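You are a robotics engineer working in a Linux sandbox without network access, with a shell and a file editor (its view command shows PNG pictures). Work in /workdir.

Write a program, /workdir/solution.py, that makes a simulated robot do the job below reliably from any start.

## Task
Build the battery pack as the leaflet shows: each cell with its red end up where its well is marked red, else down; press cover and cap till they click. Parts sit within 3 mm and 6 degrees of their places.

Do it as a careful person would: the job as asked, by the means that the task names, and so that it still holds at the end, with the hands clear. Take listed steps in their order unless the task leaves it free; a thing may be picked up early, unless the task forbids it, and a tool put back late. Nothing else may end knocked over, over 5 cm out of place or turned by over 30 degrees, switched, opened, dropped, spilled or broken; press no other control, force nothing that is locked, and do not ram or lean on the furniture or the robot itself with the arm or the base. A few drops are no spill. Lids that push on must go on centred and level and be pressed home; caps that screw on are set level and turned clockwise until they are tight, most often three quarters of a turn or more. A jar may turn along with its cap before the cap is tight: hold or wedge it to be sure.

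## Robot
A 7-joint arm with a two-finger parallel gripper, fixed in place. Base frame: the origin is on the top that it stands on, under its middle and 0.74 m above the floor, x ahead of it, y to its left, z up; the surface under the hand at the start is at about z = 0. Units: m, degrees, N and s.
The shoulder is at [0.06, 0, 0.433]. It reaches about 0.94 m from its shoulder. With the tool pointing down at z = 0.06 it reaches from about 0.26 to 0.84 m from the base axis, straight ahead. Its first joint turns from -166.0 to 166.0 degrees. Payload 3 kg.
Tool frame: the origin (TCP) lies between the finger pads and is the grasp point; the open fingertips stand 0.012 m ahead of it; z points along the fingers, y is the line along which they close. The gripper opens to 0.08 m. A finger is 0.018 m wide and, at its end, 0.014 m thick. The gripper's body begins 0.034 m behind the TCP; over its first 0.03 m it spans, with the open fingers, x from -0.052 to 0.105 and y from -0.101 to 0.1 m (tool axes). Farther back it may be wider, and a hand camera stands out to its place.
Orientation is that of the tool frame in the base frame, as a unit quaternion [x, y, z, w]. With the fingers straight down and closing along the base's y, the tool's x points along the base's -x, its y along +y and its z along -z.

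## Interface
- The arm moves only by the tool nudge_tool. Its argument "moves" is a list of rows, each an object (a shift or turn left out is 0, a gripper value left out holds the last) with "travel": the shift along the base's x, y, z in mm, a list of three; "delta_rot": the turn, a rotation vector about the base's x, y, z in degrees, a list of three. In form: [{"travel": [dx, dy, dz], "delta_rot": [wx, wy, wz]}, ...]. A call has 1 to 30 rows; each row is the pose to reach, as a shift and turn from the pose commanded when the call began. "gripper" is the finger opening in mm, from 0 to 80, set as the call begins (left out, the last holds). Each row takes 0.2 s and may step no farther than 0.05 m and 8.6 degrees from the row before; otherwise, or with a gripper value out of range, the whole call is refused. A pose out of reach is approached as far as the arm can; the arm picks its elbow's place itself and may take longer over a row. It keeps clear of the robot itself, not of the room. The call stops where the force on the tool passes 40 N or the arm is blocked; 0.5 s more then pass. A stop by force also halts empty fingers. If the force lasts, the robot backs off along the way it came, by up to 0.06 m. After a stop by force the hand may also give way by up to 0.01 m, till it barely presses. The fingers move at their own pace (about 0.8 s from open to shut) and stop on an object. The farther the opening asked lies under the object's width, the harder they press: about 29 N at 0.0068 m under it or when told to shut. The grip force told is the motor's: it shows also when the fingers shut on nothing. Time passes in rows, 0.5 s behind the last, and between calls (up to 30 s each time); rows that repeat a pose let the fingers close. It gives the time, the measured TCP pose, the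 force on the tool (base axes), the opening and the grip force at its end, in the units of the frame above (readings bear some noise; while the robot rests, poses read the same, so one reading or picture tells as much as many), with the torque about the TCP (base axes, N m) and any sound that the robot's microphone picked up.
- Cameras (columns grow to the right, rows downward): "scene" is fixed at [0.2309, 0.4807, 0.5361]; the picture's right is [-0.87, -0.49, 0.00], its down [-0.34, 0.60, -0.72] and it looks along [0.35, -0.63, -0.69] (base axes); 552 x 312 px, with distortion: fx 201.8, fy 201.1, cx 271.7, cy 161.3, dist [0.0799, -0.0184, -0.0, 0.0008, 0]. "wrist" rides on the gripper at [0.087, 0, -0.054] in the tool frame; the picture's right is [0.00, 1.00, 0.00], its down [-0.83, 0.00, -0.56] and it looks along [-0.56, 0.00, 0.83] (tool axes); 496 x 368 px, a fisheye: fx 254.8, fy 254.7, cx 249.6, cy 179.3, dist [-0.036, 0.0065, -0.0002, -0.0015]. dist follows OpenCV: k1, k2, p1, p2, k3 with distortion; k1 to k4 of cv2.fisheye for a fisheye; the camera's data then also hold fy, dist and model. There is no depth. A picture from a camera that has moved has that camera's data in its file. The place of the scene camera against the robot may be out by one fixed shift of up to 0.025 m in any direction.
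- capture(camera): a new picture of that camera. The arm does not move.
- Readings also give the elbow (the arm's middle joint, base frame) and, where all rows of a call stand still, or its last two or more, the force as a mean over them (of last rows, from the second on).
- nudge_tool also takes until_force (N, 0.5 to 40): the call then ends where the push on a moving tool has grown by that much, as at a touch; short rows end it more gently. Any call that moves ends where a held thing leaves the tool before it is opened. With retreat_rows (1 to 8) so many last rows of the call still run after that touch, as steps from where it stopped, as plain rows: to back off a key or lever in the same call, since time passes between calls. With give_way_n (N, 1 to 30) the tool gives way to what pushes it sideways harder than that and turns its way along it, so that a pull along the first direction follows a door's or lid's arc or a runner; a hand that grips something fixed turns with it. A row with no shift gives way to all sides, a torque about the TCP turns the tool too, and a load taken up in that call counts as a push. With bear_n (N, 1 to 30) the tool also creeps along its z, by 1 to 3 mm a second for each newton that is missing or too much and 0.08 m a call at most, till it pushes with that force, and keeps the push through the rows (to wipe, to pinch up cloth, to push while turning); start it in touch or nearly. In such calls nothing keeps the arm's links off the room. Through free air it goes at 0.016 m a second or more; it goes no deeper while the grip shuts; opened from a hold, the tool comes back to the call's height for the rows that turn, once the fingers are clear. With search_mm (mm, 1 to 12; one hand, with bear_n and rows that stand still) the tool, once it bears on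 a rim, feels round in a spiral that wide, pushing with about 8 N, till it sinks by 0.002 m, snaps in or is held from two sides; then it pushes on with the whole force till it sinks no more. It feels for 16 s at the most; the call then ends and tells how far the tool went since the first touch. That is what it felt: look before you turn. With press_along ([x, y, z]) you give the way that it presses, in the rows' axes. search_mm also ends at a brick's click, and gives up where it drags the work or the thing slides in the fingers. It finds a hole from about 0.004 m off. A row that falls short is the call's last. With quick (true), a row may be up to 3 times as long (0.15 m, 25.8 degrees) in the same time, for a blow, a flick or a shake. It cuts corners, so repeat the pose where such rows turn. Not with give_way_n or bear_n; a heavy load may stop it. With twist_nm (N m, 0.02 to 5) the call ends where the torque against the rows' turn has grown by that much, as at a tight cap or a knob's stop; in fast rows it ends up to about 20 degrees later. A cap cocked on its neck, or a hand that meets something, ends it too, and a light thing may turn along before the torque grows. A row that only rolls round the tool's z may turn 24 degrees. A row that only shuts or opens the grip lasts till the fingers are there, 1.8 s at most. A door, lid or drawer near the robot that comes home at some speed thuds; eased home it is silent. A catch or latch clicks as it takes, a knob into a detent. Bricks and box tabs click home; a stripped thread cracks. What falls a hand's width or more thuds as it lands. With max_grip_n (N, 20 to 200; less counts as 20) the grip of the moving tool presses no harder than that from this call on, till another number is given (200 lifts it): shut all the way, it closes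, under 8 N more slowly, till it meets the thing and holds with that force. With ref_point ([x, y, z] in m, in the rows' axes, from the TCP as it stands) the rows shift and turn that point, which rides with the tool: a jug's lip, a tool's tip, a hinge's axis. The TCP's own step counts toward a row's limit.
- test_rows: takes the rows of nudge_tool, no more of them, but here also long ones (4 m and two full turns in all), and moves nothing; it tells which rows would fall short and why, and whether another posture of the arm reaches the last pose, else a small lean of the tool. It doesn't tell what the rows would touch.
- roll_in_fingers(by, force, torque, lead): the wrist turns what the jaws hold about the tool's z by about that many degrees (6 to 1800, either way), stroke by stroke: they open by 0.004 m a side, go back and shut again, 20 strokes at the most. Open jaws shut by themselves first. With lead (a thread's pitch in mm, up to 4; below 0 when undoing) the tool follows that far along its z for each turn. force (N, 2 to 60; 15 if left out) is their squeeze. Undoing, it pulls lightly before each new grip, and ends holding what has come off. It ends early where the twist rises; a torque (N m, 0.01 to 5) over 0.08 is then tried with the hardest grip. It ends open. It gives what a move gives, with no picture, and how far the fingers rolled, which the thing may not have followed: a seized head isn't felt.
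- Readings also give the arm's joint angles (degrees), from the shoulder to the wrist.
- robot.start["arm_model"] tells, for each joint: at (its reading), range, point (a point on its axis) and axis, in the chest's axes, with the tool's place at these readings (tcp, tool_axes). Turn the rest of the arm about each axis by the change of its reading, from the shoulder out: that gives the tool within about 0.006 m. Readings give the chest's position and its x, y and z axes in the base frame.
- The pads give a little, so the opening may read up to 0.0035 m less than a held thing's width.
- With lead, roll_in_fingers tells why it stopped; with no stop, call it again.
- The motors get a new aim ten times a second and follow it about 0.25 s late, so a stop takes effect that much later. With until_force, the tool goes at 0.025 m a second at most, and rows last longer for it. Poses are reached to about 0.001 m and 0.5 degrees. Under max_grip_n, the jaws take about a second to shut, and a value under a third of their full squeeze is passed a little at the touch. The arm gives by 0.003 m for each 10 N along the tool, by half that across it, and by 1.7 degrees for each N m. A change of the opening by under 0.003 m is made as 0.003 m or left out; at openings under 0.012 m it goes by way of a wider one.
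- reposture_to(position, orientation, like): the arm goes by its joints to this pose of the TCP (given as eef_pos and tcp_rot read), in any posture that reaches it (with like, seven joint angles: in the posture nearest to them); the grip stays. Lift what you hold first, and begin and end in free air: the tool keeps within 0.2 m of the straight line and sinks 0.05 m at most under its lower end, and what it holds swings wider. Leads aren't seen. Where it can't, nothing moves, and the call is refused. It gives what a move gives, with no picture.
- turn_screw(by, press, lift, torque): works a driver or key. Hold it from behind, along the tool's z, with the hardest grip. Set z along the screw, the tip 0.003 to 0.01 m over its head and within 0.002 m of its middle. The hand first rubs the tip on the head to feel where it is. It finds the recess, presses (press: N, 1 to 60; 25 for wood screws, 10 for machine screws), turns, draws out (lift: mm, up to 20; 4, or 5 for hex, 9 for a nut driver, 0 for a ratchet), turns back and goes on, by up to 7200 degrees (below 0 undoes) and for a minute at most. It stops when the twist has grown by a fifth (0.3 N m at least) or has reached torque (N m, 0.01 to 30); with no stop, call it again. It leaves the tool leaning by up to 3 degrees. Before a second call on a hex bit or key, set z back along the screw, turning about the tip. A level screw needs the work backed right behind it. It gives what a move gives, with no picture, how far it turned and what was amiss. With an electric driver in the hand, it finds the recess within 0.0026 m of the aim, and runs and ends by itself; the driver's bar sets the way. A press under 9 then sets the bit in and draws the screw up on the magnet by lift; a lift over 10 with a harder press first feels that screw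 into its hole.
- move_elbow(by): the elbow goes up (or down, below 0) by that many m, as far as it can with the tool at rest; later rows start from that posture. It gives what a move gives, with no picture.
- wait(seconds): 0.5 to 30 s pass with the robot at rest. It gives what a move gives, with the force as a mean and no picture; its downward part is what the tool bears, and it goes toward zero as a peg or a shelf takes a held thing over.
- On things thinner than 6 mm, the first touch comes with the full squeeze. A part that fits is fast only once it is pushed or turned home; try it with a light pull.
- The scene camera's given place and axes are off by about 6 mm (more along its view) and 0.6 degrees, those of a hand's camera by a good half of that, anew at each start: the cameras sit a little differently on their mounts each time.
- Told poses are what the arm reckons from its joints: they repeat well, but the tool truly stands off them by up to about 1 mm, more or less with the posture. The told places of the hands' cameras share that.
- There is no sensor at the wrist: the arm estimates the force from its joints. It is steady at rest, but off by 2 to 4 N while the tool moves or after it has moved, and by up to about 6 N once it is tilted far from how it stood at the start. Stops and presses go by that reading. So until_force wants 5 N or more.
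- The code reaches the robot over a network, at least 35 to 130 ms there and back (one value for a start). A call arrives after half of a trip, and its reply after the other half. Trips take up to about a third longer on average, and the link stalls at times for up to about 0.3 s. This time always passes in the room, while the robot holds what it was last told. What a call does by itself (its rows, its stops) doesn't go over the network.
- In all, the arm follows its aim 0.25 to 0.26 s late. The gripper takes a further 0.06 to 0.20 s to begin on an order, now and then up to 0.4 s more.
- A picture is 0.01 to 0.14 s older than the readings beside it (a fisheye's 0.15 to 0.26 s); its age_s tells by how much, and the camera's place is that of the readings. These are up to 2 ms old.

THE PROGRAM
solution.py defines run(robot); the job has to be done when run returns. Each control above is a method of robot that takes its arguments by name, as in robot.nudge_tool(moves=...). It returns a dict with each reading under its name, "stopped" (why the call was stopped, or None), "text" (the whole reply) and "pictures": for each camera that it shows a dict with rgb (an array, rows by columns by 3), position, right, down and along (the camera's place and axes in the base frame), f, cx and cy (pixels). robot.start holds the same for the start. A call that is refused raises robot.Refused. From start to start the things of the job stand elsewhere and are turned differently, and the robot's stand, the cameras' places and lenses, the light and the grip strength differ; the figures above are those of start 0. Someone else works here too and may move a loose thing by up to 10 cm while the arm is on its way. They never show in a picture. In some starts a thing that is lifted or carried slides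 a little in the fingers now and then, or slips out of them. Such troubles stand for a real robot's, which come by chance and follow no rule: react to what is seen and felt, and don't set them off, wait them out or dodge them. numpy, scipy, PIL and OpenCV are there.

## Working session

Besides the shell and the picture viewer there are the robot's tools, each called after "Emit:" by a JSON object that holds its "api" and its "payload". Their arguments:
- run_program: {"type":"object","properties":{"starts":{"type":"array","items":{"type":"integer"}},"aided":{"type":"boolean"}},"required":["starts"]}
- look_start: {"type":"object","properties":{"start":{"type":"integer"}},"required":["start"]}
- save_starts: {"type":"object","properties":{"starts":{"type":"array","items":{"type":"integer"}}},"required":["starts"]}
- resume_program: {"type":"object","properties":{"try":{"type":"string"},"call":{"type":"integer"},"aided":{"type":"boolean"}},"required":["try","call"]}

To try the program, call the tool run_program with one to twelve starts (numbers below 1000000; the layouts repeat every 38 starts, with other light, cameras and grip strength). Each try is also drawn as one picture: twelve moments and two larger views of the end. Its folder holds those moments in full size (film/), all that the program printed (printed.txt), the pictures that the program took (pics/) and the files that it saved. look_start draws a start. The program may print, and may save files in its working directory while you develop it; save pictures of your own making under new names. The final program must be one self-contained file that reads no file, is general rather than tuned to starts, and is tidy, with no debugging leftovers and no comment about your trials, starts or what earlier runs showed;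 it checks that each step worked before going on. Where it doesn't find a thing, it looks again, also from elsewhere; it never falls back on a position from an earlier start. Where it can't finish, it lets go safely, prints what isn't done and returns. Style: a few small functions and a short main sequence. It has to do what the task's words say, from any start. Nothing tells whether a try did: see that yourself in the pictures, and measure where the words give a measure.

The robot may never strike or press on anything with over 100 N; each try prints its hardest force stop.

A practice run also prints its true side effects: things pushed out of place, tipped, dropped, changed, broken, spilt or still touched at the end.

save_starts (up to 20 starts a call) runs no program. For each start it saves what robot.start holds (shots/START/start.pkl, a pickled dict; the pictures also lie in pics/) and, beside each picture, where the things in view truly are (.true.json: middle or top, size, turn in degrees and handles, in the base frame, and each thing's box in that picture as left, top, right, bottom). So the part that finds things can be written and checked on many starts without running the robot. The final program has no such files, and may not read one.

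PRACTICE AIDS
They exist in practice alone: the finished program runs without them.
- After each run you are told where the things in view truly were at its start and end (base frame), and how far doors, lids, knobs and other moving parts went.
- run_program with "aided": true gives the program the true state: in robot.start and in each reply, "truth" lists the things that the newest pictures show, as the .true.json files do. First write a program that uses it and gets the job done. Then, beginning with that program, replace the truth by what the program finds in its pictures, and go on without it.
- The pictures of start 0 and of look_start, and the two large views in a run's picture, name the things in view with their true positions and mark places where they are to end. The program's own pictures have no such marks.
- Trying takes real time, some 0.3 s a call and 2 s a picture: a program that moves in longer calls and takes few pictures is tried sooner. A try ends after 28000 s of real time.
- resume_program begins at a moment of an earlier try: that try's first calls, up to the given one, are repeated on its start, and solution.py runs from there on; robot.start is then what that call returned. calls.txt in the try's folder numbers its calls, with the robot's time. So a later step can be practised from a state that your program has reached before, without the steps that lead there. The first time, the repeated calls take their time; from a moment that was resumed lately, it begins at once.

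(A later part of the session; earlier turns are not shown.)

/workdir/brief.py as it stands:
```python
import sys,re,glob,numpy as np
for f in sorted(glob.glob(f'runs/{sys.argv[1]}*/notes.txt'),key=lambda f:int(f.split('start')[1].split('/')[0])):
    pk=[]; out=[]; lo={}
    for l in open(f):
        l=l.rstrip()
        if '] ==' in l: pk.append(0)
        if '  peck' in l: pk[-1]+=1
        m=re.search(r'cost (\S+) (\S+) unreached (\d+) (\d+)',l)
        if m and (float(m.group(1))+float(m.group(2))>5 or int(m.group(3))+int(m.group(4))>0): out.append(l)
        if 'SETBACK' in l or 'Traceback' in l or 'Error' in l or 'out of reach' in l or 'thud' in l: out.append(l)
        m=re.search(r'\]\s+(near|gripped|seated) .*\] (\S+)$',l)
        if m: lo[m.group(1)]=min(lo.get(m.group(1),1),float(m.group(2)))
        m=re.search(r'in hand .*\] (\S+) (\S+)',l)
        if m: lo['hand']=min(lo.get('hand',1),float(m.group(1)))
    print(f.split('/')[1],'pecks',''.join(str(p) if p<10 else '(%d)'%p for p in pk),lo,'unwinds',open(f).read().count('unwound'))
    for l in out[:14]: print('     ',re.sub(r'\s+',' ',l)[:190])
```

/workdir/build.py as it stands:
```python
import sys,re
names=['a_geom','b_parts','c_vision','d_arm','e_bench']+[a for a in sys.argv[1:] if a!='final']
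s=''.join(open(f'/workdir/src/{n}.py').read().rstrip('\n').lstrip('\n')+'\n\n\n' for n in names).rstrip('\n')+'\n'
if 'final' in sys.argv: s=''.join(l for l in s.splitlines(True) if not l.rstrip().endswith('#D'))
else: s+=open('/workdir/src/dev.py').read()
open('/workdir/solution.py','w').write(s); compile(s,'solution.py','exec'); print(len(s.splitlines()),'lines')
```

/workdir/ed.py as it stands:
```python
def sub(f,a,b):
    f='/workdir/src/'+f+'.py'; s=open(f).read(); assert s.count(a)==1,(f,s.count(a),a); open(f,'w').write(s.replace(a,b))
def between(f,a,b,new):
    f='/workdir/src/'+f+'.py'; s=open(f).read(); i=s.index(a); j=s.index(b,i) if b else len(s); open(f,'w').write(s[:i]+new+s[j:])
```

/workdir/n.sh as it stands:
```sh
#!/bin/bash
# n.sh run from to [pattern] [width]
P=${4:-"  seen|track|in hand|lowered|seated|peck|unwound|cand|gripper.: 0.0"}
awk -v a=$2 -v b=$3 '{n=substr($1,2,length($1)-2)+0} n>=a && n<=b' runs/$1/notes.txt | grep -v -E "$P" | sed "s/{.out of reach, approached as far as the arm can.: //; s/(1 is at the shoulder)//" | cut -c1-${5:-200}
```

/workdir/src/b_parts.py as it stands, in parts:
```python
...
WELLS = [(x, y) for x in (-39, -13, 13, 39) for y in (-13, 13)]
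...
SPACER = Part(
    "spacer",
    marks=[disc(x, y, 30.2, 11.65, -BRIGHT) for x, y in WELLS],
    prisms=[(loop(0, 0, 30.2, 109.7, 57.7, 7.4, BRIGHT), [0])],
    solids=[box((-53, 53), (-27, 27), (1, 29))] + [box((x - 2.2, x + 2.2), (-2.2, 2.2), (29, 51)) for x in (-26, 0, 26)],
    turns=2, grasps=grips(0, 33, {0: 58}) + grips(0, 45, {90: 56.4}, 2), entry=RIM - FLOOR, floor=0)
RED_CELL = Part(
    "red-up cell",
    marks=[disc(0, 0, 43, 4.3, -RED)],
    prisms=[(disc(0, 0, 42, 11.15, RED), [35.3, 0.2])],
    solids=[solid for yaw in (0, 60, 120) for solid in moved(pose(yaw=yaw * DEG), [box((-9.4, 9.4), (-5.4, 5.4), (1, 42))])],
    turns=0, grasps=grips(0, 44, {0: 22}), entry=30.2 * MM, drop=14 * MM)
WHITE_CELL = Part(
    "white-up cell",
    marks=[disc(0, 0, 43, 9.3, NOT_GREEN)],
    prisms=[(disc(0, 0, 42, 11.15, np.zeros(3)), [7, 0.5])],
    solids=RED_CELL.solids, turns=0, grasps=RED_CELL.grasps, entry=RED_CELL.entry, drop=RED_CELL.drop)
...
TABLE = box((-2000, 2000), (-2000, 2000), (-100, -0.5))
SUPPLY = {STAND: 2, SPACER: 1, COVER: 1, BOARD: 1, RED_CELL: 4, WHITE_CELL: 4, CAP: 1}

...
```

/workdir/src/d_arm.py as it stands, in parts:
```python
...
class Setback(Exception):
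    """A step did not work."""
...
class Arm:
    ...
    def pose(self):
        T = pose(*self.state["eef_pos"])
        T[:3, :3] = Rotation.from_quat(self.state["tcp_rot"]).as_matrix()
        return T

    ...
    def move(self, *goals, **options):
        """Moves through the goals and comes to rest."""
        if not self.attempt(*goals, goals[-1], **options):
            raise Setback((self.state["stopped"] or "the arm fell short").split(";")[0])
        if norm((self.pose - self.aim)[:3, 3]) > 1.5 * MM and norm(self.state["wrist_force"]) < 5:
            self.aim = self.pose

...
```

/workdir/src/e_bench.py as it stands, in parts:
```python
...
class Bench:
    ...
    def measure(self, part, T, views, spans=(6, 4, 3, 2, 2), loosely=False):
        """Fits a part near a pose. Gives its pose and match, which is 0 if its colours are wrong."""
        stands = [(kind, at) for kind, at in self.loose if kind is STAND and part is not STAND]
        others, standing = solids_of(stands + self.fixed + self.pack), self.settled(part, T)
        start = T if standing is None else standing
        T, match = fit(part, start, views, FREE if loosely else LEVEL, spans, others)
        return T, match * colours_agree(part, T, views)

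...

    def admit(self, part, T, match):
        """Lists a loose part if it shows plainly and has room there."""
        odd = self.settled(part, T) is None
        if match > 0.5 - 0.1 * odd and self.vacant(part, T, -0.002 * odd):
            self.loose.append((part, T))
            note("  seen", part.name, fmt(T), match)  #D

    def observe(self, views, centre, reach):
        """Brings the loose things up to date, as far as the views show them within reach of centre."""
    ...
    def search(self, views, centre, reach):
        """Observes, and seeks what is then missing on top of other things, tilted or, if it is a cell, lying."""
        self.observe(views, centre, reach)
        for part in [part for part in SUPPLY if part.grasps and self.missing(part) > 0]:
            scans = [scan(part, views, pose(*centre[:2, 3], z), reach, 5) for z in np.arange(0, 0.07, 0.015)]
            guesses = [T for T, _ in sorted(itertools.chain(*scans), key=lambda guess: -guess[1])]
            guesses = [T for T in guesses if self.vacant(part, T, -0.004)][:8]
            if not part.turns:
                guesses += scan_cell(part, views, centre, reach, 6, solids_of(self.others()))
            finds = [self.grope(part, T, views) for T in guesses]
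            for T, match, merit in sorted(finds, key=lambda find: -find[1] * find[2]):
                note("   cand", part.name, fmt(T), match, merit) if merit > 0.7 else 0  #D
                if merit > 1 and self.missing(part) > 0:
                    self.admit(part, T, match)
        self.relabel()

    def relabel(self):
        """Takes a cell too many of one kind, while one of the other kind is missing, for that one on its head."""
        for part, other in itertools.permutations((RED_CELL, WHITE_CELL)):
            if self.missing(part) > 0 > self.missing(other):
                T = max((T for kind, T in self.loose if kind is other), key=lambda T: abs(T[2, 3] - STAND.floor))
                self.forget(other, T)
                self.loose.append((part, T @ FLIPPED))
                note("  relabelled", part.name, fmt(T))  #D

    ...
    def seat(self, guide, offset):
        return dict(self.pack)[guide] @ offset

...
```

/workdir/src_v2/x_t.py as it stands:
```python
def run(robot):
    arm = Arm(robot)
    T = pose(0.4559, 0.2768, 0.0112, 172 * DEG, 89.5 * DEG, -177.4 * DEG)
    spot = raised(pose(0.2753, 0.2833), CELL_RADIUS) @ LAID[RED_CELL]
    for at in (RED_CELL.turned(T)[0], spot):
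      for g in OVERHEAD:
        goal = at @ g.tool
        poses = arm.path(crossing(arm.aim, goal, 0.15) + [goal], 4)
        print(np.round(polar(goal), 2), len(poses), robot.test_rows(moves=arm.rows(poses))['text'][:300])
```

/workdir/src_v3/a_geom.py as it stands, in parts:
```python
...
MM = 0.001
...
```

```bash
cd /workdir; python - <<'EOF'
from ed import *
sub('e_bench','''        """Observes, and seeks what is then missing on top of other things, tilted or, if it is a cell, lying."""
        self.observe(views, centre, reach)
''','''        """Observes, and seeks what is then missing: in the wells, on top of other things, tilted or lying."""
        self.observe(views, centre, reach)
        for part, well in itertools.product(CELLS, WELLS):
            if SPACER in dict(self.pack) and sum(map(self.missing, CELLS)) > 0:
                self.admit(part, *self.measure(part, self.seat(SPACER, pose(*np.array(well) * MM)), views, (3, 2, 2)))
''')
sub('e_bench','itertools.permutations((RED_CELL, WHITE_CELL))','itertools.permutations(CELLS)')
sub('b_parts','SUPPLY = {','CELLS = RED_CELL, WHITE_CELL\nSUPPLY = {')
sub('d_arm','''raise Setback((self.state["stopped"] or "the arm fell short").split(";")[0])''','''raise Setback("the hand met something" if self.state["stopped"] else "the arm fell short")''')
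EOF
python build.py f_job; ./n.sh 031_start32 45 90 | head -60
```

```text
1223 lines
[45]   gripped [0.2, -0.1, -0.1, -0.3, 0.2, 0.1] 0.91
[45] DROP red-up cell 14 16 [366.0, 263.7, 131.3]
[45] SETBACK it was dropped [366.0, 263.7, 131.3, -94.5, -0.3, -179.7]
[48] == red-up cell [13.0, 13.0, 0.0]
[48]   plan red-up cell [498.8, 267.1, 10.5, 179.8, 89.2, 0.0] grasp [-5.5, 0.0, 21.5, -90.0, 0.0, 90.0] cost 0.65 0.80 unreached 0 0 twists [ -12. -122.]
[50]   near [497.9, 267.9, 10.5, 179.9, 89.2, 0.0] 0.77
[51]   gripped [-0.5, -0.1, 0.0, 0.0, -0.1, -0.1] 0.42
[52]    mv t=332 {'until_force': 6} err [ 0.   0.6 11.9] TOUCH  F [-0.5, 0.4, -2.3] w 42.40 34.00
[53] == red-up cell [13.0, 13.0, 0.0]
[53]   plan red-up cell [419.2, -25.8, -0.0, 30.0, 0.0, 0.0] grasp [0.0, 0.0, 44.0, 0.0, 0.0, 0.0] cost 0.04 0.32 unreached 0 0 twists [11. -1.]
[55]   near [419.3, -24.4, -0.0, 30.0, 0.0, 0.0] 0.99
[56]   gripped [0.4, -0.1, 0.1, -0.0, 0.2, -0.3] 0.94
[58] == red-up cell [39.0, -13.0, 0.0]
[62]   plan red-up cell [394.2, 93.5, 9.5, -89.5, 89.3, -0.0] grasp [-5.5, 0.0, 36.0, 0.0, -40.0, 0.0] cost 6.55 2.33 unreached 0 0 twists [144. -25.]
[64]   near [394.9, 93.8, 9.5, -91.6, 89.3, -0.0] 0.62
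[65]   gripped [0.0, -0.6, 0.2, -0.1, 0.3, -0.1] 0.54
[66]    mv t=433 {'until_force': 6} err [-0.2 -0.2 13.3] TOUCH  F [-0.7, 2.8, 0.2] w 21.30 34.10
[67] == red-up cell [39.0, -13.0, 0.0]
[67]   unwinding [-52.3, -22.8, 76.5, 150.1, 35.0, 41.0, -70.1]
[67]   plan red-up cell [579.9, 197.8, 0.0, 90.0, 0.0, 0.0] grasp [0.0, 0.0, 44.0, 0.0, 0.0, 0.0] cost 0.08 0.13 unreached 0 0 twists [-24. -36.]
[69]   near [580.0, 197.5, -0.0, 90.0, 0.0, 0.0] 0.81
[70]   gripped [-0.0, -0.2, -0.2, -0.2, 0.3, -0.3] 0.80
[72] == white-up cell [-39.0, -13.0, 0.0]
[72]   plan white-up cell [459.7, 212.5, 5.0, 60.0, 0.0, 0.0] grasp [0.0, 0.0, 44.0, 0.0, 0.0, 0.0] cost 0.05 0.11 unreached 0 0 twists [13. 33.]
[74]   near [459.6, 212.8, 5.0, 60.0, 0.0, 0.0] 0.88
[75]   gripped [-0.3, -0.2, -0.8, -0.1, 0.1, -0.1] 0.85
[77] == white-up cell [-13.0, 13.0, 0.0]
[77]   plan white-up cell [147.0, 230.3, 5.0, 60.0, 0.0, 0.0] grasp [0.0, 0.0, 44.0, 0.0, 30.0, 0.0] cost 6.80 5.12 unreached 0 0 twists [54.  3.]
[79]   gripped [0.2, -0.1, -0.5, -0.1, 0.1, 0.0] 0.00
[81] == white-up cell [13.0, -13.0, 0.0]
[81]   plan white-up cell [452.0, 159.4, 5.0, 60.0, 0.0, 0.0] grasp [0.0, 0.0, 44.0, 0.0, 0.0, 0.0] cost 0.02 0.33 unreached 0 0 twists [ 7. -3.]
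[83]   near [451.7, 159.5, 5.0, 60.0, 0.0, 0.0] 0.81
[84]   gripped [0.2, -0.1, -0.6, -0.0, -0.1, -0.1] 0.57
[84] DROP white-up cell 10 10 [323.8, 235.4, 136.5]
[84] SETBACK it was dropped [323.8, 235.4, 136.5, -89.8, 0.1, 179.9]
[87] == white-up cell [13.0, -13.0, 0.0]
[87]   plan white-up cell [80.6, 270.1, 5.0, 90.0, 0.0, 0.0] grasp [0.0, 0.0, 44.0, 0.0, 15.0, 0.0] cost 2.83 0.88 unreached 0 0 twists [41. -3.]
[89]   near [80.8, 270.0, 5.0, 90.0, 0.0, 0.0] 0.79
[90]   gripped [0.4, -0.1, -0.5, -0.0, 0.0, -0.1] 0.74
```

```bash
cd /workdir; awk '{print NR": "$0}' runs/031_start32/calls.txt | grep -n -i capture | sed -n '84,86p'; sed -n '1,5p' runs/031_start32/calls.txt | cut -c1-200; grep -i capture runs/031_start8/calls.txt | sed -n '83,88p' | cut -c1-200; cat src/x_t.py
```

```text
325:325: 325 533.7 s capture
331:331: 331 544.1 s capture
334:334: 334 548.8 s capture
1 0.1 s test_rows
2 1.9 s nudge_tool
3 2.0 s capture
4 3.8 s test_rows
5 7.6 s nudge_tool
319 491.1 s capture
324 494.3 s capture
326 498.5 s capture
329 501.7 s capture
332 505.6 s capture
336 508.6 s capture
def run(robot):
    s = robot.start
    arm = Arm.__new__(Arm); arm.robot, arm.state = robot, s; arm.aim = arm.pose; arm.load = None; arm.clicks = 0
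    p = polar(arm.aim); bearing = p[1]
    def rp(tag, goal, like):
        try:
            r = robot.reposture_to(position=goal[:3, 3].tolist(), orientation=Rotation.from_matrix(goal[:3, :3]).as_quat().tolist(), **({'like': like} if like else {}))
            print(tag, r['joint angles'], r['gripper_width']); return True
        except robot.Refused as e: print(tag, e)
    like = [bearing / DEG, 0, 0, 148, 0, 32, -45]
    for tw in (-120, -60, 60, 120):
        if rp('twist %d' % tw, from_polar(0.42, bearing, 0.28, tw * DEG), like[:6] + [tw - 45]): return
    if rp('low', from_polar(0.42, bearing, 0.2, 0), like): return
    arm.attempt(arm.aim @ pose(z=0.03)); print(arm.state['joint angles'])
    if rp('backed', from_polar(0.42, bearing, 0.28, 0), like): return
    arm.attempt(from_polar(0.5, bearing, 0.25, p[3], p[4] * 2.5, 0)); print(arm.state['joint angles'])
    if rp('leant', from_polar(0.42, bearing, 0.28, 0), like): return
    arm.grip(0.05)
    if rp('open', from_polar(0.42, bearing, 0.28, 0), like): return
```

```bash
cd /workdir; python - <<'EOF'
from ed import *
sub('e_bench','''                self.admit(part, *self.measure(part, self.seat(SPACER, pose(*np.array(well) * MM)), views, (3, 2, 2)))
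''','''                seat = self.seat(SPACER, pose(*np.array(well) * MM))
                self.admit(part, *self.measure(part, seat, views, (3, 2, 2)), least=0.42)
''')
sub('e_bench','def admit(self, part, T, match):','def admit(self, part, T, match, least=0.5):')
sub('e_bench','if match > 0.5 - 0.1 * odd and','if match > least - 0.1 * odd and')
EOF
python build.py f_job; cp -r src src_v4
```

```text
1224 lines
```

Emit:
{"api": "run_program", "payload": {"starts": [100,101,102,103,104,105,106,107,108,109,110,111], "aided": true}}

```text
start 100: the program ran to its end; ended at 403 s after 300 calls; force stops 0; side effects: none; picture: runs/032_start100/film.png
truly, at the start (base frame, m): cell spacer middle [0.238, 0.401, 0.026], turned 72.0 degrees; battery cell middle [-0.004, 0.267, 0.022], turned 126.0 degrees; battery cell middle [0.037, 0.334, 0.027], turned -109.0 degrees; battery cell middle [0.012, 0.495, 0.022], turned 87.0 degrees; battery cell middle [0.106, 0.367, 0.027], turned -109.0 degrees; battery cell middle [0.298, 0.538, 0.027], turned -133.0 degrees; battery cell middle [0.381, 0.67, 0.022], turned 152.0 degrees; battery cell middle [0.259, 0.575, 0.027], turned -133.0 degrees; battery cell middle [0.25, 0.661, 0.022], turned -16.0 degrees; link board middle [0.083, 0.642, 0.023], turned 134.0 degrees; battery cover middle [0.19, 0.734, 0.036], turned -54.0 degrees; terminal cap middle [-0.191, 0.352, 0.008], turned 45.0 degrees; battery pack leaflet middle [-0.08, 0.731, 0.133], turned 45.0 degrees; cell stand middle [0.071, 0.35, 0.009], turned 71.0 degrees; battery case middle [0.15, 0.504, 0.021], turned 45.0 degrees
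truly, at the end (base frame, m): battery cover middle [0.149, 0.502, 0.068], turned 45.0 degrees; terminal cap middle [0.168, 0.52, 0.1], turned 45.0 degrees; battery case middle [0.151, 0.503, 0.021], turned 45.0 degrees; cell stand middle [0.297, 0.576, 0.009], turned 47.0 degrees; cell stand middle [0.071, 0.35, 0.009], turned 71.0 degrees; battery pack leaflet middle [-0.08, 0.731, 0.133], turned 45.0 degrees; upper drill shell middle [0.412, 0.794, 0.015], turned 45.0 degrees
Trying again, as the red-up cell slipped from the fingers.
The battery pack is built.

start 101: the program ran to its end; ended at 390 s after 310 calls; force stops 0; side effects: none; picture: runs/032_start101/film.png
truly, at the start (base frame, m): cell spacer middle [0.053, 0.341, 0.026], turned -36.0 degrees; battery cell middle [0.304, 0.013, 0.022], turned 132.0 degrees; battery cell middle [0.191, 0.289, 0.027], turned 176.0 degrees; battery cell middle [0.348, 0.392, 0.022], turned -37.0 degrees; battery cell middle [0.241, 0.23, 0.027], turned 176.0 degrees; battery cell middle [0.545, 0.179, 0.027], turned 177.0 degrees; battery cell middle [0.514, 0.025, 0.022], turned -8.0 degrees; battery cell middle [0.547, 0.233, 0.027], turned 177.0 degrees; battery cell middle [0.597, 0.281, 0.022], turned 40.0 degrees; link board middle [0.43, 0.149, 0.023], turned -171.0 degrees; battery cover middle [0.62, 0.376, 0.036], turned -41.0 degrees; terminal cap middle [0.221, 0.416, 0.008], turned 179.0 degrees; battery case middle [0.413, 0.25, 0.021], turned 0.0 degrees; cell stand middle [0.573, 0.204, 0.009], turned -3.0 degrees; cell stand middle [0.216, 0.259, 0.009], turned -4.0 degrees
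truly, at the end (base frame, m): battery cover middle [0.411, 0.249, 0.068], turned 0.0 degrees; terminal cap middle [0.437, 0.249, 0.1], turned -179.0 degrees; battery case middle [0.413, 0.249, 0.021], turned 0.0 degrees; cell stand middle [0.572, 0.204, 0.009], turned -3.0 degrees; cell stand middle [0.216, 0.259, 0.009], turned -4.0 degrees; battery pack leaflet middle [0.41, 0.574, 0.133], turned -2.0 degrees; upper drill shell middle [0.803, 0.27, 0.015], turned 0.0 degrees
The battery pack is built.

start 102: the program ran to its end; ended at 384 s after 304 calls; force stops 0; side effects: none; picture: runs/032_start102/film.png
truly, at the start (base frame, m): cell spacer middle [0.198, 0.325, 0.026], turned -44.0 degrees; battery cell middle [0.263, 0.138, 0.027], turned 180.0 degrees; battery cell middle [0.263, 0.192, 0.027], turned 180.0 degrees; battery cell middle [0.345, 0.305, 0.022], turned -62.0 degrees; battery cell middle [0.317, 0.138, 0.027], turned 180.0 degrees; battery cell middle [0.603, 0.138, 0.027], turned 180.0 degrees; battery cell middle [0.702, 0.252, 0.022], turned -78.0 degrees; battery cell middle [0.603, 0.192, 0.027], turned 180.0 degrees; battery cell middle [0.492, 0.107, 0.022], turned 163.0 degrees; link board middle [0.313, -0.016, 0.023], turned -59.0 degrees; battery cover middle [0.513, -0.017, 0.036], turned -170.0 degrees; terminal cap middle [0.432, 0.104, 0.008], turned -31.0 degrees; cell stand middle [0.63, 0.165, 0.009], turned 0.0 degrees; battery case middle [0.463, 0.2, 0.021], turned 0.0 degrees; cell stand middle [0.29, 0.165, 0.009], turned 0.0 degrees; upper drill shell middle [0.853, 0.22, 0.015], turned 0.0 degrees
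truly, at the end (base frame, m): battery cover middle [0.46, 0.199, 0.068], turned 0.0 degrees; terminal cap middle [0.486, 0.199, 0.1], turned 1.0 degrees; battery case middle [0.463, 0.199, 0.021], turned 0.0 degrees; cell stand middle [0.63, 0.165, 0.009], turned 0.0 degrees; cell stand middle [0.29, 0.165, 0.009], turned 0.0 degrees; battery pack leaflet middle [0.376, 0.515, 0.133], turned 1.0 degrees; upper drill shell middle [0.853, 0.22, 0.015], turned 0.0 degrees
The battery pack is built.

start 103: the program ran to its end; ended at 392 s after 303 calls; force stops 0; side effects: none; picture: runs/032_start103/film.png
truly, at the start (base frame, m): cell spacer middle [0.373, 0.314, 0.026], turned 135.0 degrees; battery cell middle [0.264, 0.133, 0.027], turned -161.0 degrees; battery cell middle [0.246, 0.185, 0.027], turned -161.0 degrees; battery cell middle [0.489, 0.357, 0.022], turned -99.0 degrees; battery cell middle [0.315, 0.151, 0.027], turned -161.0 degrees; battery cell middle [0.6, 0.037, 0.027], turned 176.0 degrees; battery cell middle [0.593, 0.167, 0.022], turned 23.0 degrees; battery cell middle [0.604, 0.091, 0.027], turned 176.0 degrees; battery cell middle [0.743, 0.204, 0.022], turned 36.0 degrees; link board middle [0.4, -0.007, 0.023], turned -159.0 degrees; battery cover middle [0.551, 0.29, 0.036], turned 175.0 degrees; terminal cap middle [0.157, 0.256, 0.008], turned 44.0 degrees; battery case middle [0.463, 0.2, 0.021], turned 0.0 degrees; cell stand middle [0.281, 0.168, 0.009], turned 19.0 degrees; cell stand middle [0.629, 0.062, 0.009], turned -4.0 degrees; battery pack leaflet middle [0.495, 0.498, 0.133], turned -2.0 degrees
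truly, at the end (base frame, m): battery cover middle [0.461, 0.199, 0.068], turned 0.0 degrees; terminal cap middle [0.487, 0.199, 0.1], turned 0.0 degrees; battery case middle [0.463, 0.199, 0.021], turned 0.0 degrees; cell stand middle [0.628, 0.062, 0.009], turned -4.0 degrees; cell stand middle [0.281, 0.168, 0.009], turned 18.0 degrees; battery pack leaflet middle [0.495, 0.498, 0.133], turned -2.0 degrees; upper drill shell middle [0.853, 0.22, 0.015], turned 0.0 degrees
Trying again, as the cap is not where it was seen.
The battery pack is built.

start 104: the program ran to its end; ended at 374 s after 280 calls; force stops 0; side effects: none; picture: runs/032_start104/film.png
truly, at the start (base frame, m): cell spacer middle [0.248, 0.388, 0.026], turned -70.0 degrees; battery cell middle [0.182, 0.195, 0.027], turned -166.0 degrees; battery cell middle [0.169, 0.247, 0.027], turned -166.0 degrees; battery cell middle [0.362, 0.143, 0.022], turned -32.0 degrees; battery cell middle [0.234, 0.208, 0.027], turned -166.0 degrees; battery cell middle [0.446, 0.096, 0.027], turned 145.0 degrees; battery cell middle [0.602, 0.061, 0.022], turned 167.0 degrees; battery cell middle [0.476, 0.141, 0.027], turned 145.0 degrees; battery cell middle [0.679, 0.224, 0.022], turned -166.0 degrees; link board middle [0.397, 0.388, 0.023], turned -133.0 degrees; battery cover middle [0.607, 0.371, 0.036], turned 41.0 degrees; terminal cap middle [0.263, 0.082, 0.008], turned 108.0 degrees; cell stand middle [0.483, 0.103, 0.009], turned -35.0 degrees; battery case middle [0.413, 0.25, 0.021], turned 0.0 degrees
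truly, at the end (base frame, m): battery cover middle [0.411, 0.249, 0.068], turned 0.0 degrees; terminal cap middle [0.437, 0.249, 0.1], turned 179.0 degrees; battery case middle [0.413, 0.249, 0.021], turned 0.0 degrees; cell stand middle [0.483, 0.103, 0.009], turned -35.0 degrees; cell stand middle [0.201, 0.227, 0.009], turned 13.0 degrees; battery pack leaflet middle [0.41, 0.574, 0.133], turned 0.0 degrees; upper drill shell middle [0.803, 0.271, 0.015], turned 0.0 degrees
The battery pack is built.

start 105: the program ran to its end; ended at 350 s after 281 calls; force stops 0; side effects: none; picture: runs/032_start105/film.png
truly, at the start (base frame, m): cell spacer middle [0.479, 0.044, 0.026], turned -102.0 degrees; battery cell middle [0.241, 0.175, 0.027], turned -142.0 degrees; battery cell middle [0.208, 0.218, 0.027], turned -142.0 degrees; battery cell middle [0.287, 0.354, 0.022], turned -90.0 degrees; battery cell middle [0.284, 0.209, 0.027], turned -142.0 degrees; battery cell middle [0.604, 0.15, 0.027], turned -180.0 degrees; battery cell middle [0.604, -0.005, 0.022], turned 8.0 degrees; battery cell middle [0.604, 0.204, 0.027], turned -180.0 degrees; battery cell middle [0.619, 0.08, 0.022], turned -88.0 degrees; link board middle [0.386, 0.329, 0.023], turned 108.0 degrees; battery cover middle [0.609, 0.323, 0.036], turned 83.0 degrees; terminal cap middle [0.216, 0.409, 0.008], turned 139.0 degrees; battery case middle [0.463, 0.2, 0.021], turned 0.0 degrees; cell stand middle [0.631, 0.177, 0.009], turned 0.0 degrees; cell stand middle [0.246, 0.213, 0.009], turned 38.0 degrees
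truly, at the end (base frame, m): battery cover middle [0.461, 0.199, 0.068], turned 0.0 degrees; terminal cap middle [0.487, 0.199, 0.1], turned -180.0 degrees; battery case middle [0.463, 0.199, 0.021], turned 0.0 degrees; cell stand middle [0.63, 0.177, 0.009], turned 0.0 degrees; cell stand middle [0.245, 0.213, 0.009], turned 38.0 degrees; battery pack leaflet middle [0.559, 0.509, 0.133], turned 1.0 degrees; upper drill shell middle [0.853, 0.22, 0.015], turned 0.0 degrees
The battery pack is built.

start 106: the program ran to its end; ended at 389 s after 322 calls; force stops 0; side effects: none; picture: runs/032_start106/film.png
truly, at the start (base frame, m): cell spacer middle [0.489, 0.068, 0.026], turned 54.0 degrees; battery cell middle [0.353, 0.056, 0.022], turned -167.0 degrees; battery cell middle [0.254, 0.278, 0.027], turned 159.0 degrees; battery cell middle [0.332, 0.336, 0.022], turned -175.0 degrees; battery cell middle [0.285, 0.209, 0.027], turned 159.0 degrees; battery cell middle [0.607, 0.054, 0.027], turned -170.0 degrees; battery cell middle [0.655, 0.198, 0.022], turned 103.0 degrees; battery cell middle [0.598, 0.107, 0.027], turned -170.0 degrees; battery cell middle [0.697, 0.323, 0.022], turned 82.0 degrees; link board middle [0.46, 0.333, 0.023], turned -80.0 degrees; battery cover middle [0.584, 0.313, 0.036], turned 0.0 degrees; terminal cap middle [0.154, 0.233, 0.008], turned 137.0 degrees; cell stand middle [0.629, 0.086, 0.009], turned 10.0 degrees
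truly, at the end (base frame, m): battery cover middle [0.461, 0.199, 0.068], turned 0.0 degrees; terminal cap middle [0.487, 0.199, 0.1], turned 180.0 degrees; battery case middle [0.463, 0.199, 0.021], turned 0.0 degrees; cell stand middle [0.629, 0.086, 0.009], turned 10.0 degrees; cell stand middle [0.269, 0.244, 0.009], turned -21.0 degrees; battery pack leaflet middle [0.409, 0.521, 0.133], turned 1.0 degrees; upper drill shell middle [0.853, 0.22, 0.015], turned 0.0 degrees
Trying again, as the cover slipped from the fingers.
The battery pack is built.

start 107: the program ran to its end; ended at 353 s after 284 calls; force stops 0; side effects: none; picture: runs/032_start107/film.png
truly, at the start (base frame, m): cell spacer middle [0.1, 0.328, 0.026], turned -113.0 degrees; battery cell middle [0.235, 0.259, 0.027], turned 156.0 degrees; battery cell middle [0.258, 0.308, 0.027], turned 156.0 degrees; battery cell middle [0.348, 0.192, 0.022], turned 172.0 degrees; battery cell middle [0.284, 0.237, 0.027], turned 156.0 degrees; battery cell middle [0.529, 0.048, 0.027], turned 163.0 degrees; battery cell middle [0.717, 0.232, 0.022], turned -23.0 degrees; battery cell middle [0.544, 0.099, 0.027], turned 163.0 degrees; battery cell middle [0.651, 0.186, 0.022], turned 66.0 degrees; link board middle [0.437, 0.342, 0.023], turned -127.0 degrees; battery cover middle [0.658, 0.338, 0.036], turned 82.0 degrees; terminal cap middle [0.437, 0.065, 0.008], turned -37.0 degrees; battery pack leaflet middle [0.478, 0.523, 0.133], turned 0.0 degrees; battery case middle [0.463, 0.2, 0.021], turned 0.0 degrees; cell stand middle [0.271, 0.273, 0.009], turned -24.0 degrees; cell stand middle [0.562, 0.066, 0.009], turned -17.0 degrees
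truly, at the end (base frame, m): battery cover middle [0.46, 0.2, 0.068], turned 0.0 degrees; terminal cap middle [0.486, 0.2, 0.1], turned 0.0 degrees; battery case middle [0.463, 0.2, 0.021], turned 0.0 degrees; cell stand middle [0.562, 0.066, 0.009], turned -17.0 degrees; cell stand middle [0.271, 0.272, 0.009], turned -24.0 degrees; battery pack leaflet middle [0.478, 0.523, 0.133], turned 0.0 degrees; upper drill shell middle [0.853, 0.22, 0.015], turned 0.0 degrees
The battery pack is built.

start 108: the program ran to its end; ended at 449 s after 312 calls; force stops 0; side effects: none; picture: runs/032_start108/film.png
truly, at the start (base frame, m): cell spacer middle [0.321, 0.088, 0.026], turned 36.0 degrees; battery cell middle [0.229, 0.078, 0.022], turned -34.0 degrees; battery cell middle [0.081, 0.27, 0.027], turned -167.0 degrees; battery cell middle [0.304, 0.356, 0.022], turned -78.0 degrees; battery cell middle [0.146, 0.23, 0.027], turned -167.0 degrees; battery cell middle [0.452, 0.159, 0.027], turned 172.0 degrees; battery cell middle [0.419, -0.025, 0.022], turned 145.0 degrees; battery cell middle [0.46, 0.213, 0.027], turned 172.0 degrees; battery cell middle [0.594, 0.196, 0.022], turned -50.0 degrees; link board middle [0.126, 0.367, 0.023], turned -13.0 degrees; battery cover middle [0.529, 0.387, 0.036], turned 13.0 degrees; terminal cap middle [-0.019, 0.409, 0.008], turned 39.0 degrees; cell stand middle [0.483, 0.182, 0.009], turned -8.0 degrees; battery case middle [0.313, 0.25, 0.021], turned 0.0 degrees
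truly, at the end (base frame, m): battery cover middle [0.311, 0.249, 0.068], turned 0.0 degrees; terminal cap middle [0.337, 0.249, 0.1], turned 0.0 degrees; battery case middle [0.313, 0.249, 0.021], turned 0.0 degrees; cell stand middle [0.482, 0.182, 0.009], turned -9.0 degrees; cell stand middle [0.113, 0.25, 0.009], turned 13.0 degrees; battery pack leaflet middle [0.237, 0.552, 0.133], turned -1.0 degrees; upper drill shell middle [0.703, 0.27, 0.015], turned 0.0 degrees
The battery pack is built.

start 109: the program ran to its end; ended at 355 s after 281 calls; force stops 0; side effects: none; picture: runs/032_start109/film.png
truly, at the start (base frame, m): cell spacer middle [0.232, 0.378, 0.026], turned 172.0 degrees; battery cell middle [0.276, 0.084, 0.022], turned -70.0 degrees; battery cell middle [0.245, 0.248, 0.027], turned 162.0 degrees; battery cell middle [0.334, 0.354, 0.022], turned -176.0 degrees; battery cell middle [0.28, 0.181, 0.027], turned 162.0 degrees; battery cell middle [0.574, 0.109, 0.027], turned -175.0 degrees; battery cell middle [0.731, 0.261, 0.022], turned -62.0 degrees; battery cell middle [0.569, 0.163, 0.027], turned -175.0 degrees; battery cell middle [0.665, 0.374, 0.022], turned -91.0 degrees; link board middle [0.55, 0.359, 0.023], turned -17.0 degrees; battery cover middle [0.452, 0.089, 0.036], turned 73.0 degrees; terminal cap middle [0.137, 0.301, 0.008], turned -85.0 degrees; cell stand middle [0.599, 0.138, 0.009], turned 5.0 degrees; battery case middle [0.463, 0.25, 0.021], turned 0.0 degrees
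truly, at the end (base frame, m): battery cover middle [0.461, 0.249, 0.068], turned 0.0 degrees; terminal cap middle [0.487, 0.25, 0.1], turned -179.0 degrees; battery case middle [0.463, 0.249, 0.021], turned 0.0 degrees; cell stand middle [0.598, 0.138, 0.009], turned 5.0 degrees; cell stand middle [0.262, 0.215, 0.009], turned -17.0 degrees; battery pack leaflet middle [0.46, 0.574, 0.133], turned 0.0 degrees; upper drill shell middle [0.853, 0.27, 0.015], turned 0.0 degrees
The battery pack is built.

start 110: the program ran to its end; ended at 358 s after 282 calls; force stops 0; side effects: none; picture: runs/032_start110/film.png
truly, at the start (base frame, m): cell spacer middle [0.423, 0.08, 0.026], turned -136.0 degrees; battery cell middle [0.254, -0.064, 0.022], turned -114.0 degrees; battery cell middle [0.322, 0.021, 0.027], turned 135.0 degrees; battery cell middle [0.518, -0.019, 0.022], turned 75.0 degrees; battery cell middle [0.322, -0.056, 0.027], turned 135.0 degrees; battery cell middle [0.478, -0.334, 0.027], turned 149.0 degrees; battery cell middle [0.567, -0.226, 0.022], turned -169.0 degrees; battery cell middle [0.506, -0.288, 0.027], turned 149.0 degrees; battery cell middle [0.651, -0.294, 0.022], turned 144.0 degrees; link board middle [0.248, 0.105, 0.023], turned -54.0 degrees; battery cover middle [0.643, -0.109, 0.036], turned -169.0 degrees; terminal cap middle [0.38, -0.195, 0.008], turned 163.0 degrees; battery pack leaflet middle [0.696, 0.116, 0.133], turned -45.0 degrees; cell stand middle [0.322, -0.018, 0.009], turned -45.0 degrees
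truly, at the end (base frame, m): battery cover middle [0.467, -0.114, 0.068], turned -45.0 degrees; terminal cap middle [0.485, -0.133, 0.1], turned 135.0 degrees; battery case middle [0.468, -0.116, 0.021], turned -45.0 degrees; cell stand middle [0.515, -0.325, 0.009], turned -31.0 degrees; cell stand middle [0.321, -0.018, 0.009], turned -45.0 degrees; battery pack leaflet middle [0.696, 0.116, 0.133], turned -45.0 degrees; upper drill shell middle [0.759, -0.377, 0.015], turned -45.0 degrees
The battery pack is built.

start 111: the program ran to its end; ended at 354 s after 279 calls; force stops 0; side effects: none; picture: runs/032_start111/film.png
truly, at the start (base frame, m): cell spacer middle [0.27, 0.381, 0.026], turned 152.0 degrees; battery cell middle [0.344, 0.104, 0.027], turned 175.0 degrees; battery cell middle [0.349, 0.157, 0.027], turned 175.0 degrees; battery cell middle [0.254, 0.178, 0.022], turned 79.0 degrees; battery cell middle [0.398, 0.099, 0.027], turned 175.0 degrees; battery cell middle [0.559, 0.176, 0.027], turned 167.0 degrees; battery cell middle [0.472, 0.003, 0.022], turned -131.0 degrees; battery cell middle [0.571, 0.229, 0.027], turned 167.0 degrees; battery cell middle [0.607, 0.31, 0.022], turned -171.0 degrees; link board middle [0.404, 0.404, 0.023], turned 13.0 degrees; battery cover middle [0.524, 0.388, 0.036], turned 85.0 degrees; terminal cap middle [0.212, 0.498, 0.008], turned -141.0 degrees; battery case middle [0.413, 0.25, 0.021], turned 0.0 degrees; cell stand middle [0.591, 0.196, 0.009], turned -13.0 degrees; cell stand middle [0.374, 0.128, 0.009], turned -5.0 degrees; battery pack leaflet middle [0.476, 0.572, 0.133], turned -3.0 degrees
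truly, at the end (base frame, m): battery cover middle [0.411, 0.249, 0.068], turned 0.0 degrees; terminal cap middle [0.437, 0.249, 0.1], turned 180.0 degrees; battery case middle [0.413, 0.249, 0.021], turned 0.0 degrees; cell stand middle [0.374, 0.128, 0.009], turned -6.0 degrees; cell stand middle [0.591, 0.196, 0.009], turned -13.0 degrees; battery pack leaflet middle [0.476, 0.572, 0.133], turned -3.0 degrees; upper drill shell middle [0.803, 0.27, 0.015], turned 0.0 degrees
The battery pack is built.
```

```bash
cd /workdir; sed -i "s/        m=re.search(r'in hand .*//; s/        if m: lo\['hand'\].*//" brief.py; python brief.py 032; grep -h "SLID" runs/032*/notes.txt | awk '{print}' | cut -c1-100 | head -50
```

```text
032_start100 pecks 1011111111111 {'near': 0.65, 'gripped': 0.5, 'seated': 0.59} unwinds 0
      [18] SETBACK the red-up cell slipped from the fingers [11.7, 495.7, 116.4, -29.9, -0.0, 179.9]
032_start101 pecks 911111111161 {'near': 0.8, 'gripped': 0.57, 'seated': 0.66} unwinds 1
032_start102 pecks 11111111111(10) {'near': 0.62, 'gripped': 0.51, 'seated': 0.62} unwinds 1
      [67] plan cap [430.7, 105.3, -0.0, -31.5, 0.0, 0.0] grasp [0.0, 0.0, 17.0, 90.0, 0.0, 0.0] cost 11.12 0.07 unreached 0 0 twists [ 2. -20.]
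032_start103 pecks 1111111111101 {'near': 0.0, 'gripped': 0.66, 'seated': 0.72} unwinds 1
      [67] plan cap [157.4, 255.2, -0.0, 43.7, 0.0, 0.0] grasp [0.0, 0.0, 17.0, 0.0, 45.0, 0.0] cost 4.05 2.49 unreached 0 0 twists [70. 70.]
      [69] SETBACK the cap is not where it was seen [157.7, 255.9, 38.8, -136.2, -45.0, -179.8]
032_start104 pecks 111111111111 {'near': 0.66, 'gripped': 0.45, 'seated': 0.53} unwinds 0
032_start105 pecks 111111111111 {'near': 0.74, 'gripped': 0.55, 'seated': 0.64} unwinds 1
032_start106 pecks (10)111111111031 {'near': 0.71, 'gripped': 0.0, 'seated': 0.72} unwinds 0
      [65] SETBACK the cover slipped from the fingers [560.1, 262.9, 184.0, -90.4, 0.4, 179.9]
      [74] plan cap [153.8, 232.6, -0.0, -43.3, 0.0, 0.0] grasp [0.0, 0.0, 17.0, 90.0, 45.0, -0.0] cost 11.00 2.32 unreached 0 0 twists [ 66. -20.]
032_start107 pecks 111111111112 {'near': 0.64, 'gripped': 0.46, 'seated': 0.55} unwinds 1
032_start108 pecks 111111111112 {'near': 0.69, 'gripped': 0.0, 'seated': 0.49} unwinds 1
      [59] plan white-up cell [145.7, 230.2, 5.0, 60.0, 0.0, 0.0] grasp [0.0, 0.0, 44.0, 0.0, 30.0, 0.0] cost 6.87 1.59 unreached 0 0 twists [55. 27.]
032_start109 pecks 111111111111 {'near': 0.67, 'gripped': 0.54, 'seated': 0.66} unwinds 1
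032_start110 pecks 111111111131 {'near': 0.7, 'gripped': 0.51, 'seated': 0.67} unwinds 0
      [25] plan red-up cell [254.3, -64.2, -0.0, 30.0, 0.0, 0.0] grasp [0.0, 0.0, 44.0, 0.0, 30.0, 0.0] cost 1.63 5.17 unreached 1 0 twists [ -3. -15.]
032_start111 pecks 111111111111 {'near': 0.62, 'gripped': 0.44, 'seated': 0.58} unwinds 1
[14]   SLID [0.1, -0.1, -0.3, -0.0, 0.4, -0.0] 0.66
[13]   SLID [-0.9, -0.1, 0.6, -0.0, -0.2, -0.0] 0.70
[59]   SLID [0.3, 0.0, 3.9, -1.1, 0.1, 0.2] 0.65
[66]   SLID [1.6, 0.1, 0.1, 0.0, -0.9, -0.0] 0.49
[72]   SLID [1.3, -0.2, -1.1, -0.0, 2.6, 0.0] 0.62
[60]   SLID [0.1, 0.0, 0.4, -0.0, -0.9, 0.0] 0.68
[49]   SLID [1.2, -0.0, -0.6, -0.0, -0.1, 0.0] 0.62
[59]   SLID [1.0, 0.1, -0.2, 0.0, -1.2, -0.0] 0.62
[49]   SLID [1.7, -0.1, -1.1, -0.0, -0.5, -0.0] 0.50
[54]   SLID [2.7, -0.1, -1.9, -0.0, -2.0, -0.0] 0.59
[65]   SLID [0.2, -0.1, 0.7, -0.0, -1.7, -0.0] 0.67
[14]   SLID [0.4, -0.1, -0.6, -0.0, 0.4, -0.0] 0.65
[55]   SLID [1.5, 0.1, -0.9, 0.0, -0.9, -0.0] 0.56
[60]   SLID [1.1, 0.0, -0.7, -0.0, -0.6, -0.0] 0.70
[72]   SLID [0.8, -0.2, -0.7, 0.0, -0.2, -0.0] 0.60
[78]   SLID [0.2, -0.9, 0.9, 0.0, -1.9, -0.0] 0.64
[39]   SLID [-0.0, -0.1, 0.1, -0.0, -1.3, 0.0] 0.61
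[54]   SLID [-0.2, -0.1, 0.4, -0.0, -1.3, 0.0] 0.65
[65]   SLID [0.3, -0.2, 2.4, -0.0, -3.7, -0.0] 0.70
[71]   SLID [0.9, -0.1, -0.6, 0.0, 1.3, 0.0] 0.76
[72]   SLID [0.7, -0.1, -0.9, 0.0, -4.1, 0.0] 0.69
[59]   SLID [0.9, -0.1, -0.7, -0.7, -0.7, -0.5] 0.64
[65]   SLID [-0.0, -0.1, -0.5, -0.0, 0.3, 0.0] 0.60
[44]   SLID [0.5, -0.0, -0.6, 0.0, -1.4, -0.0] 0.54
[54]   SLID [1.1, 0.0, -0.8, 0.0, -1.9, -0.0] 0.38
```

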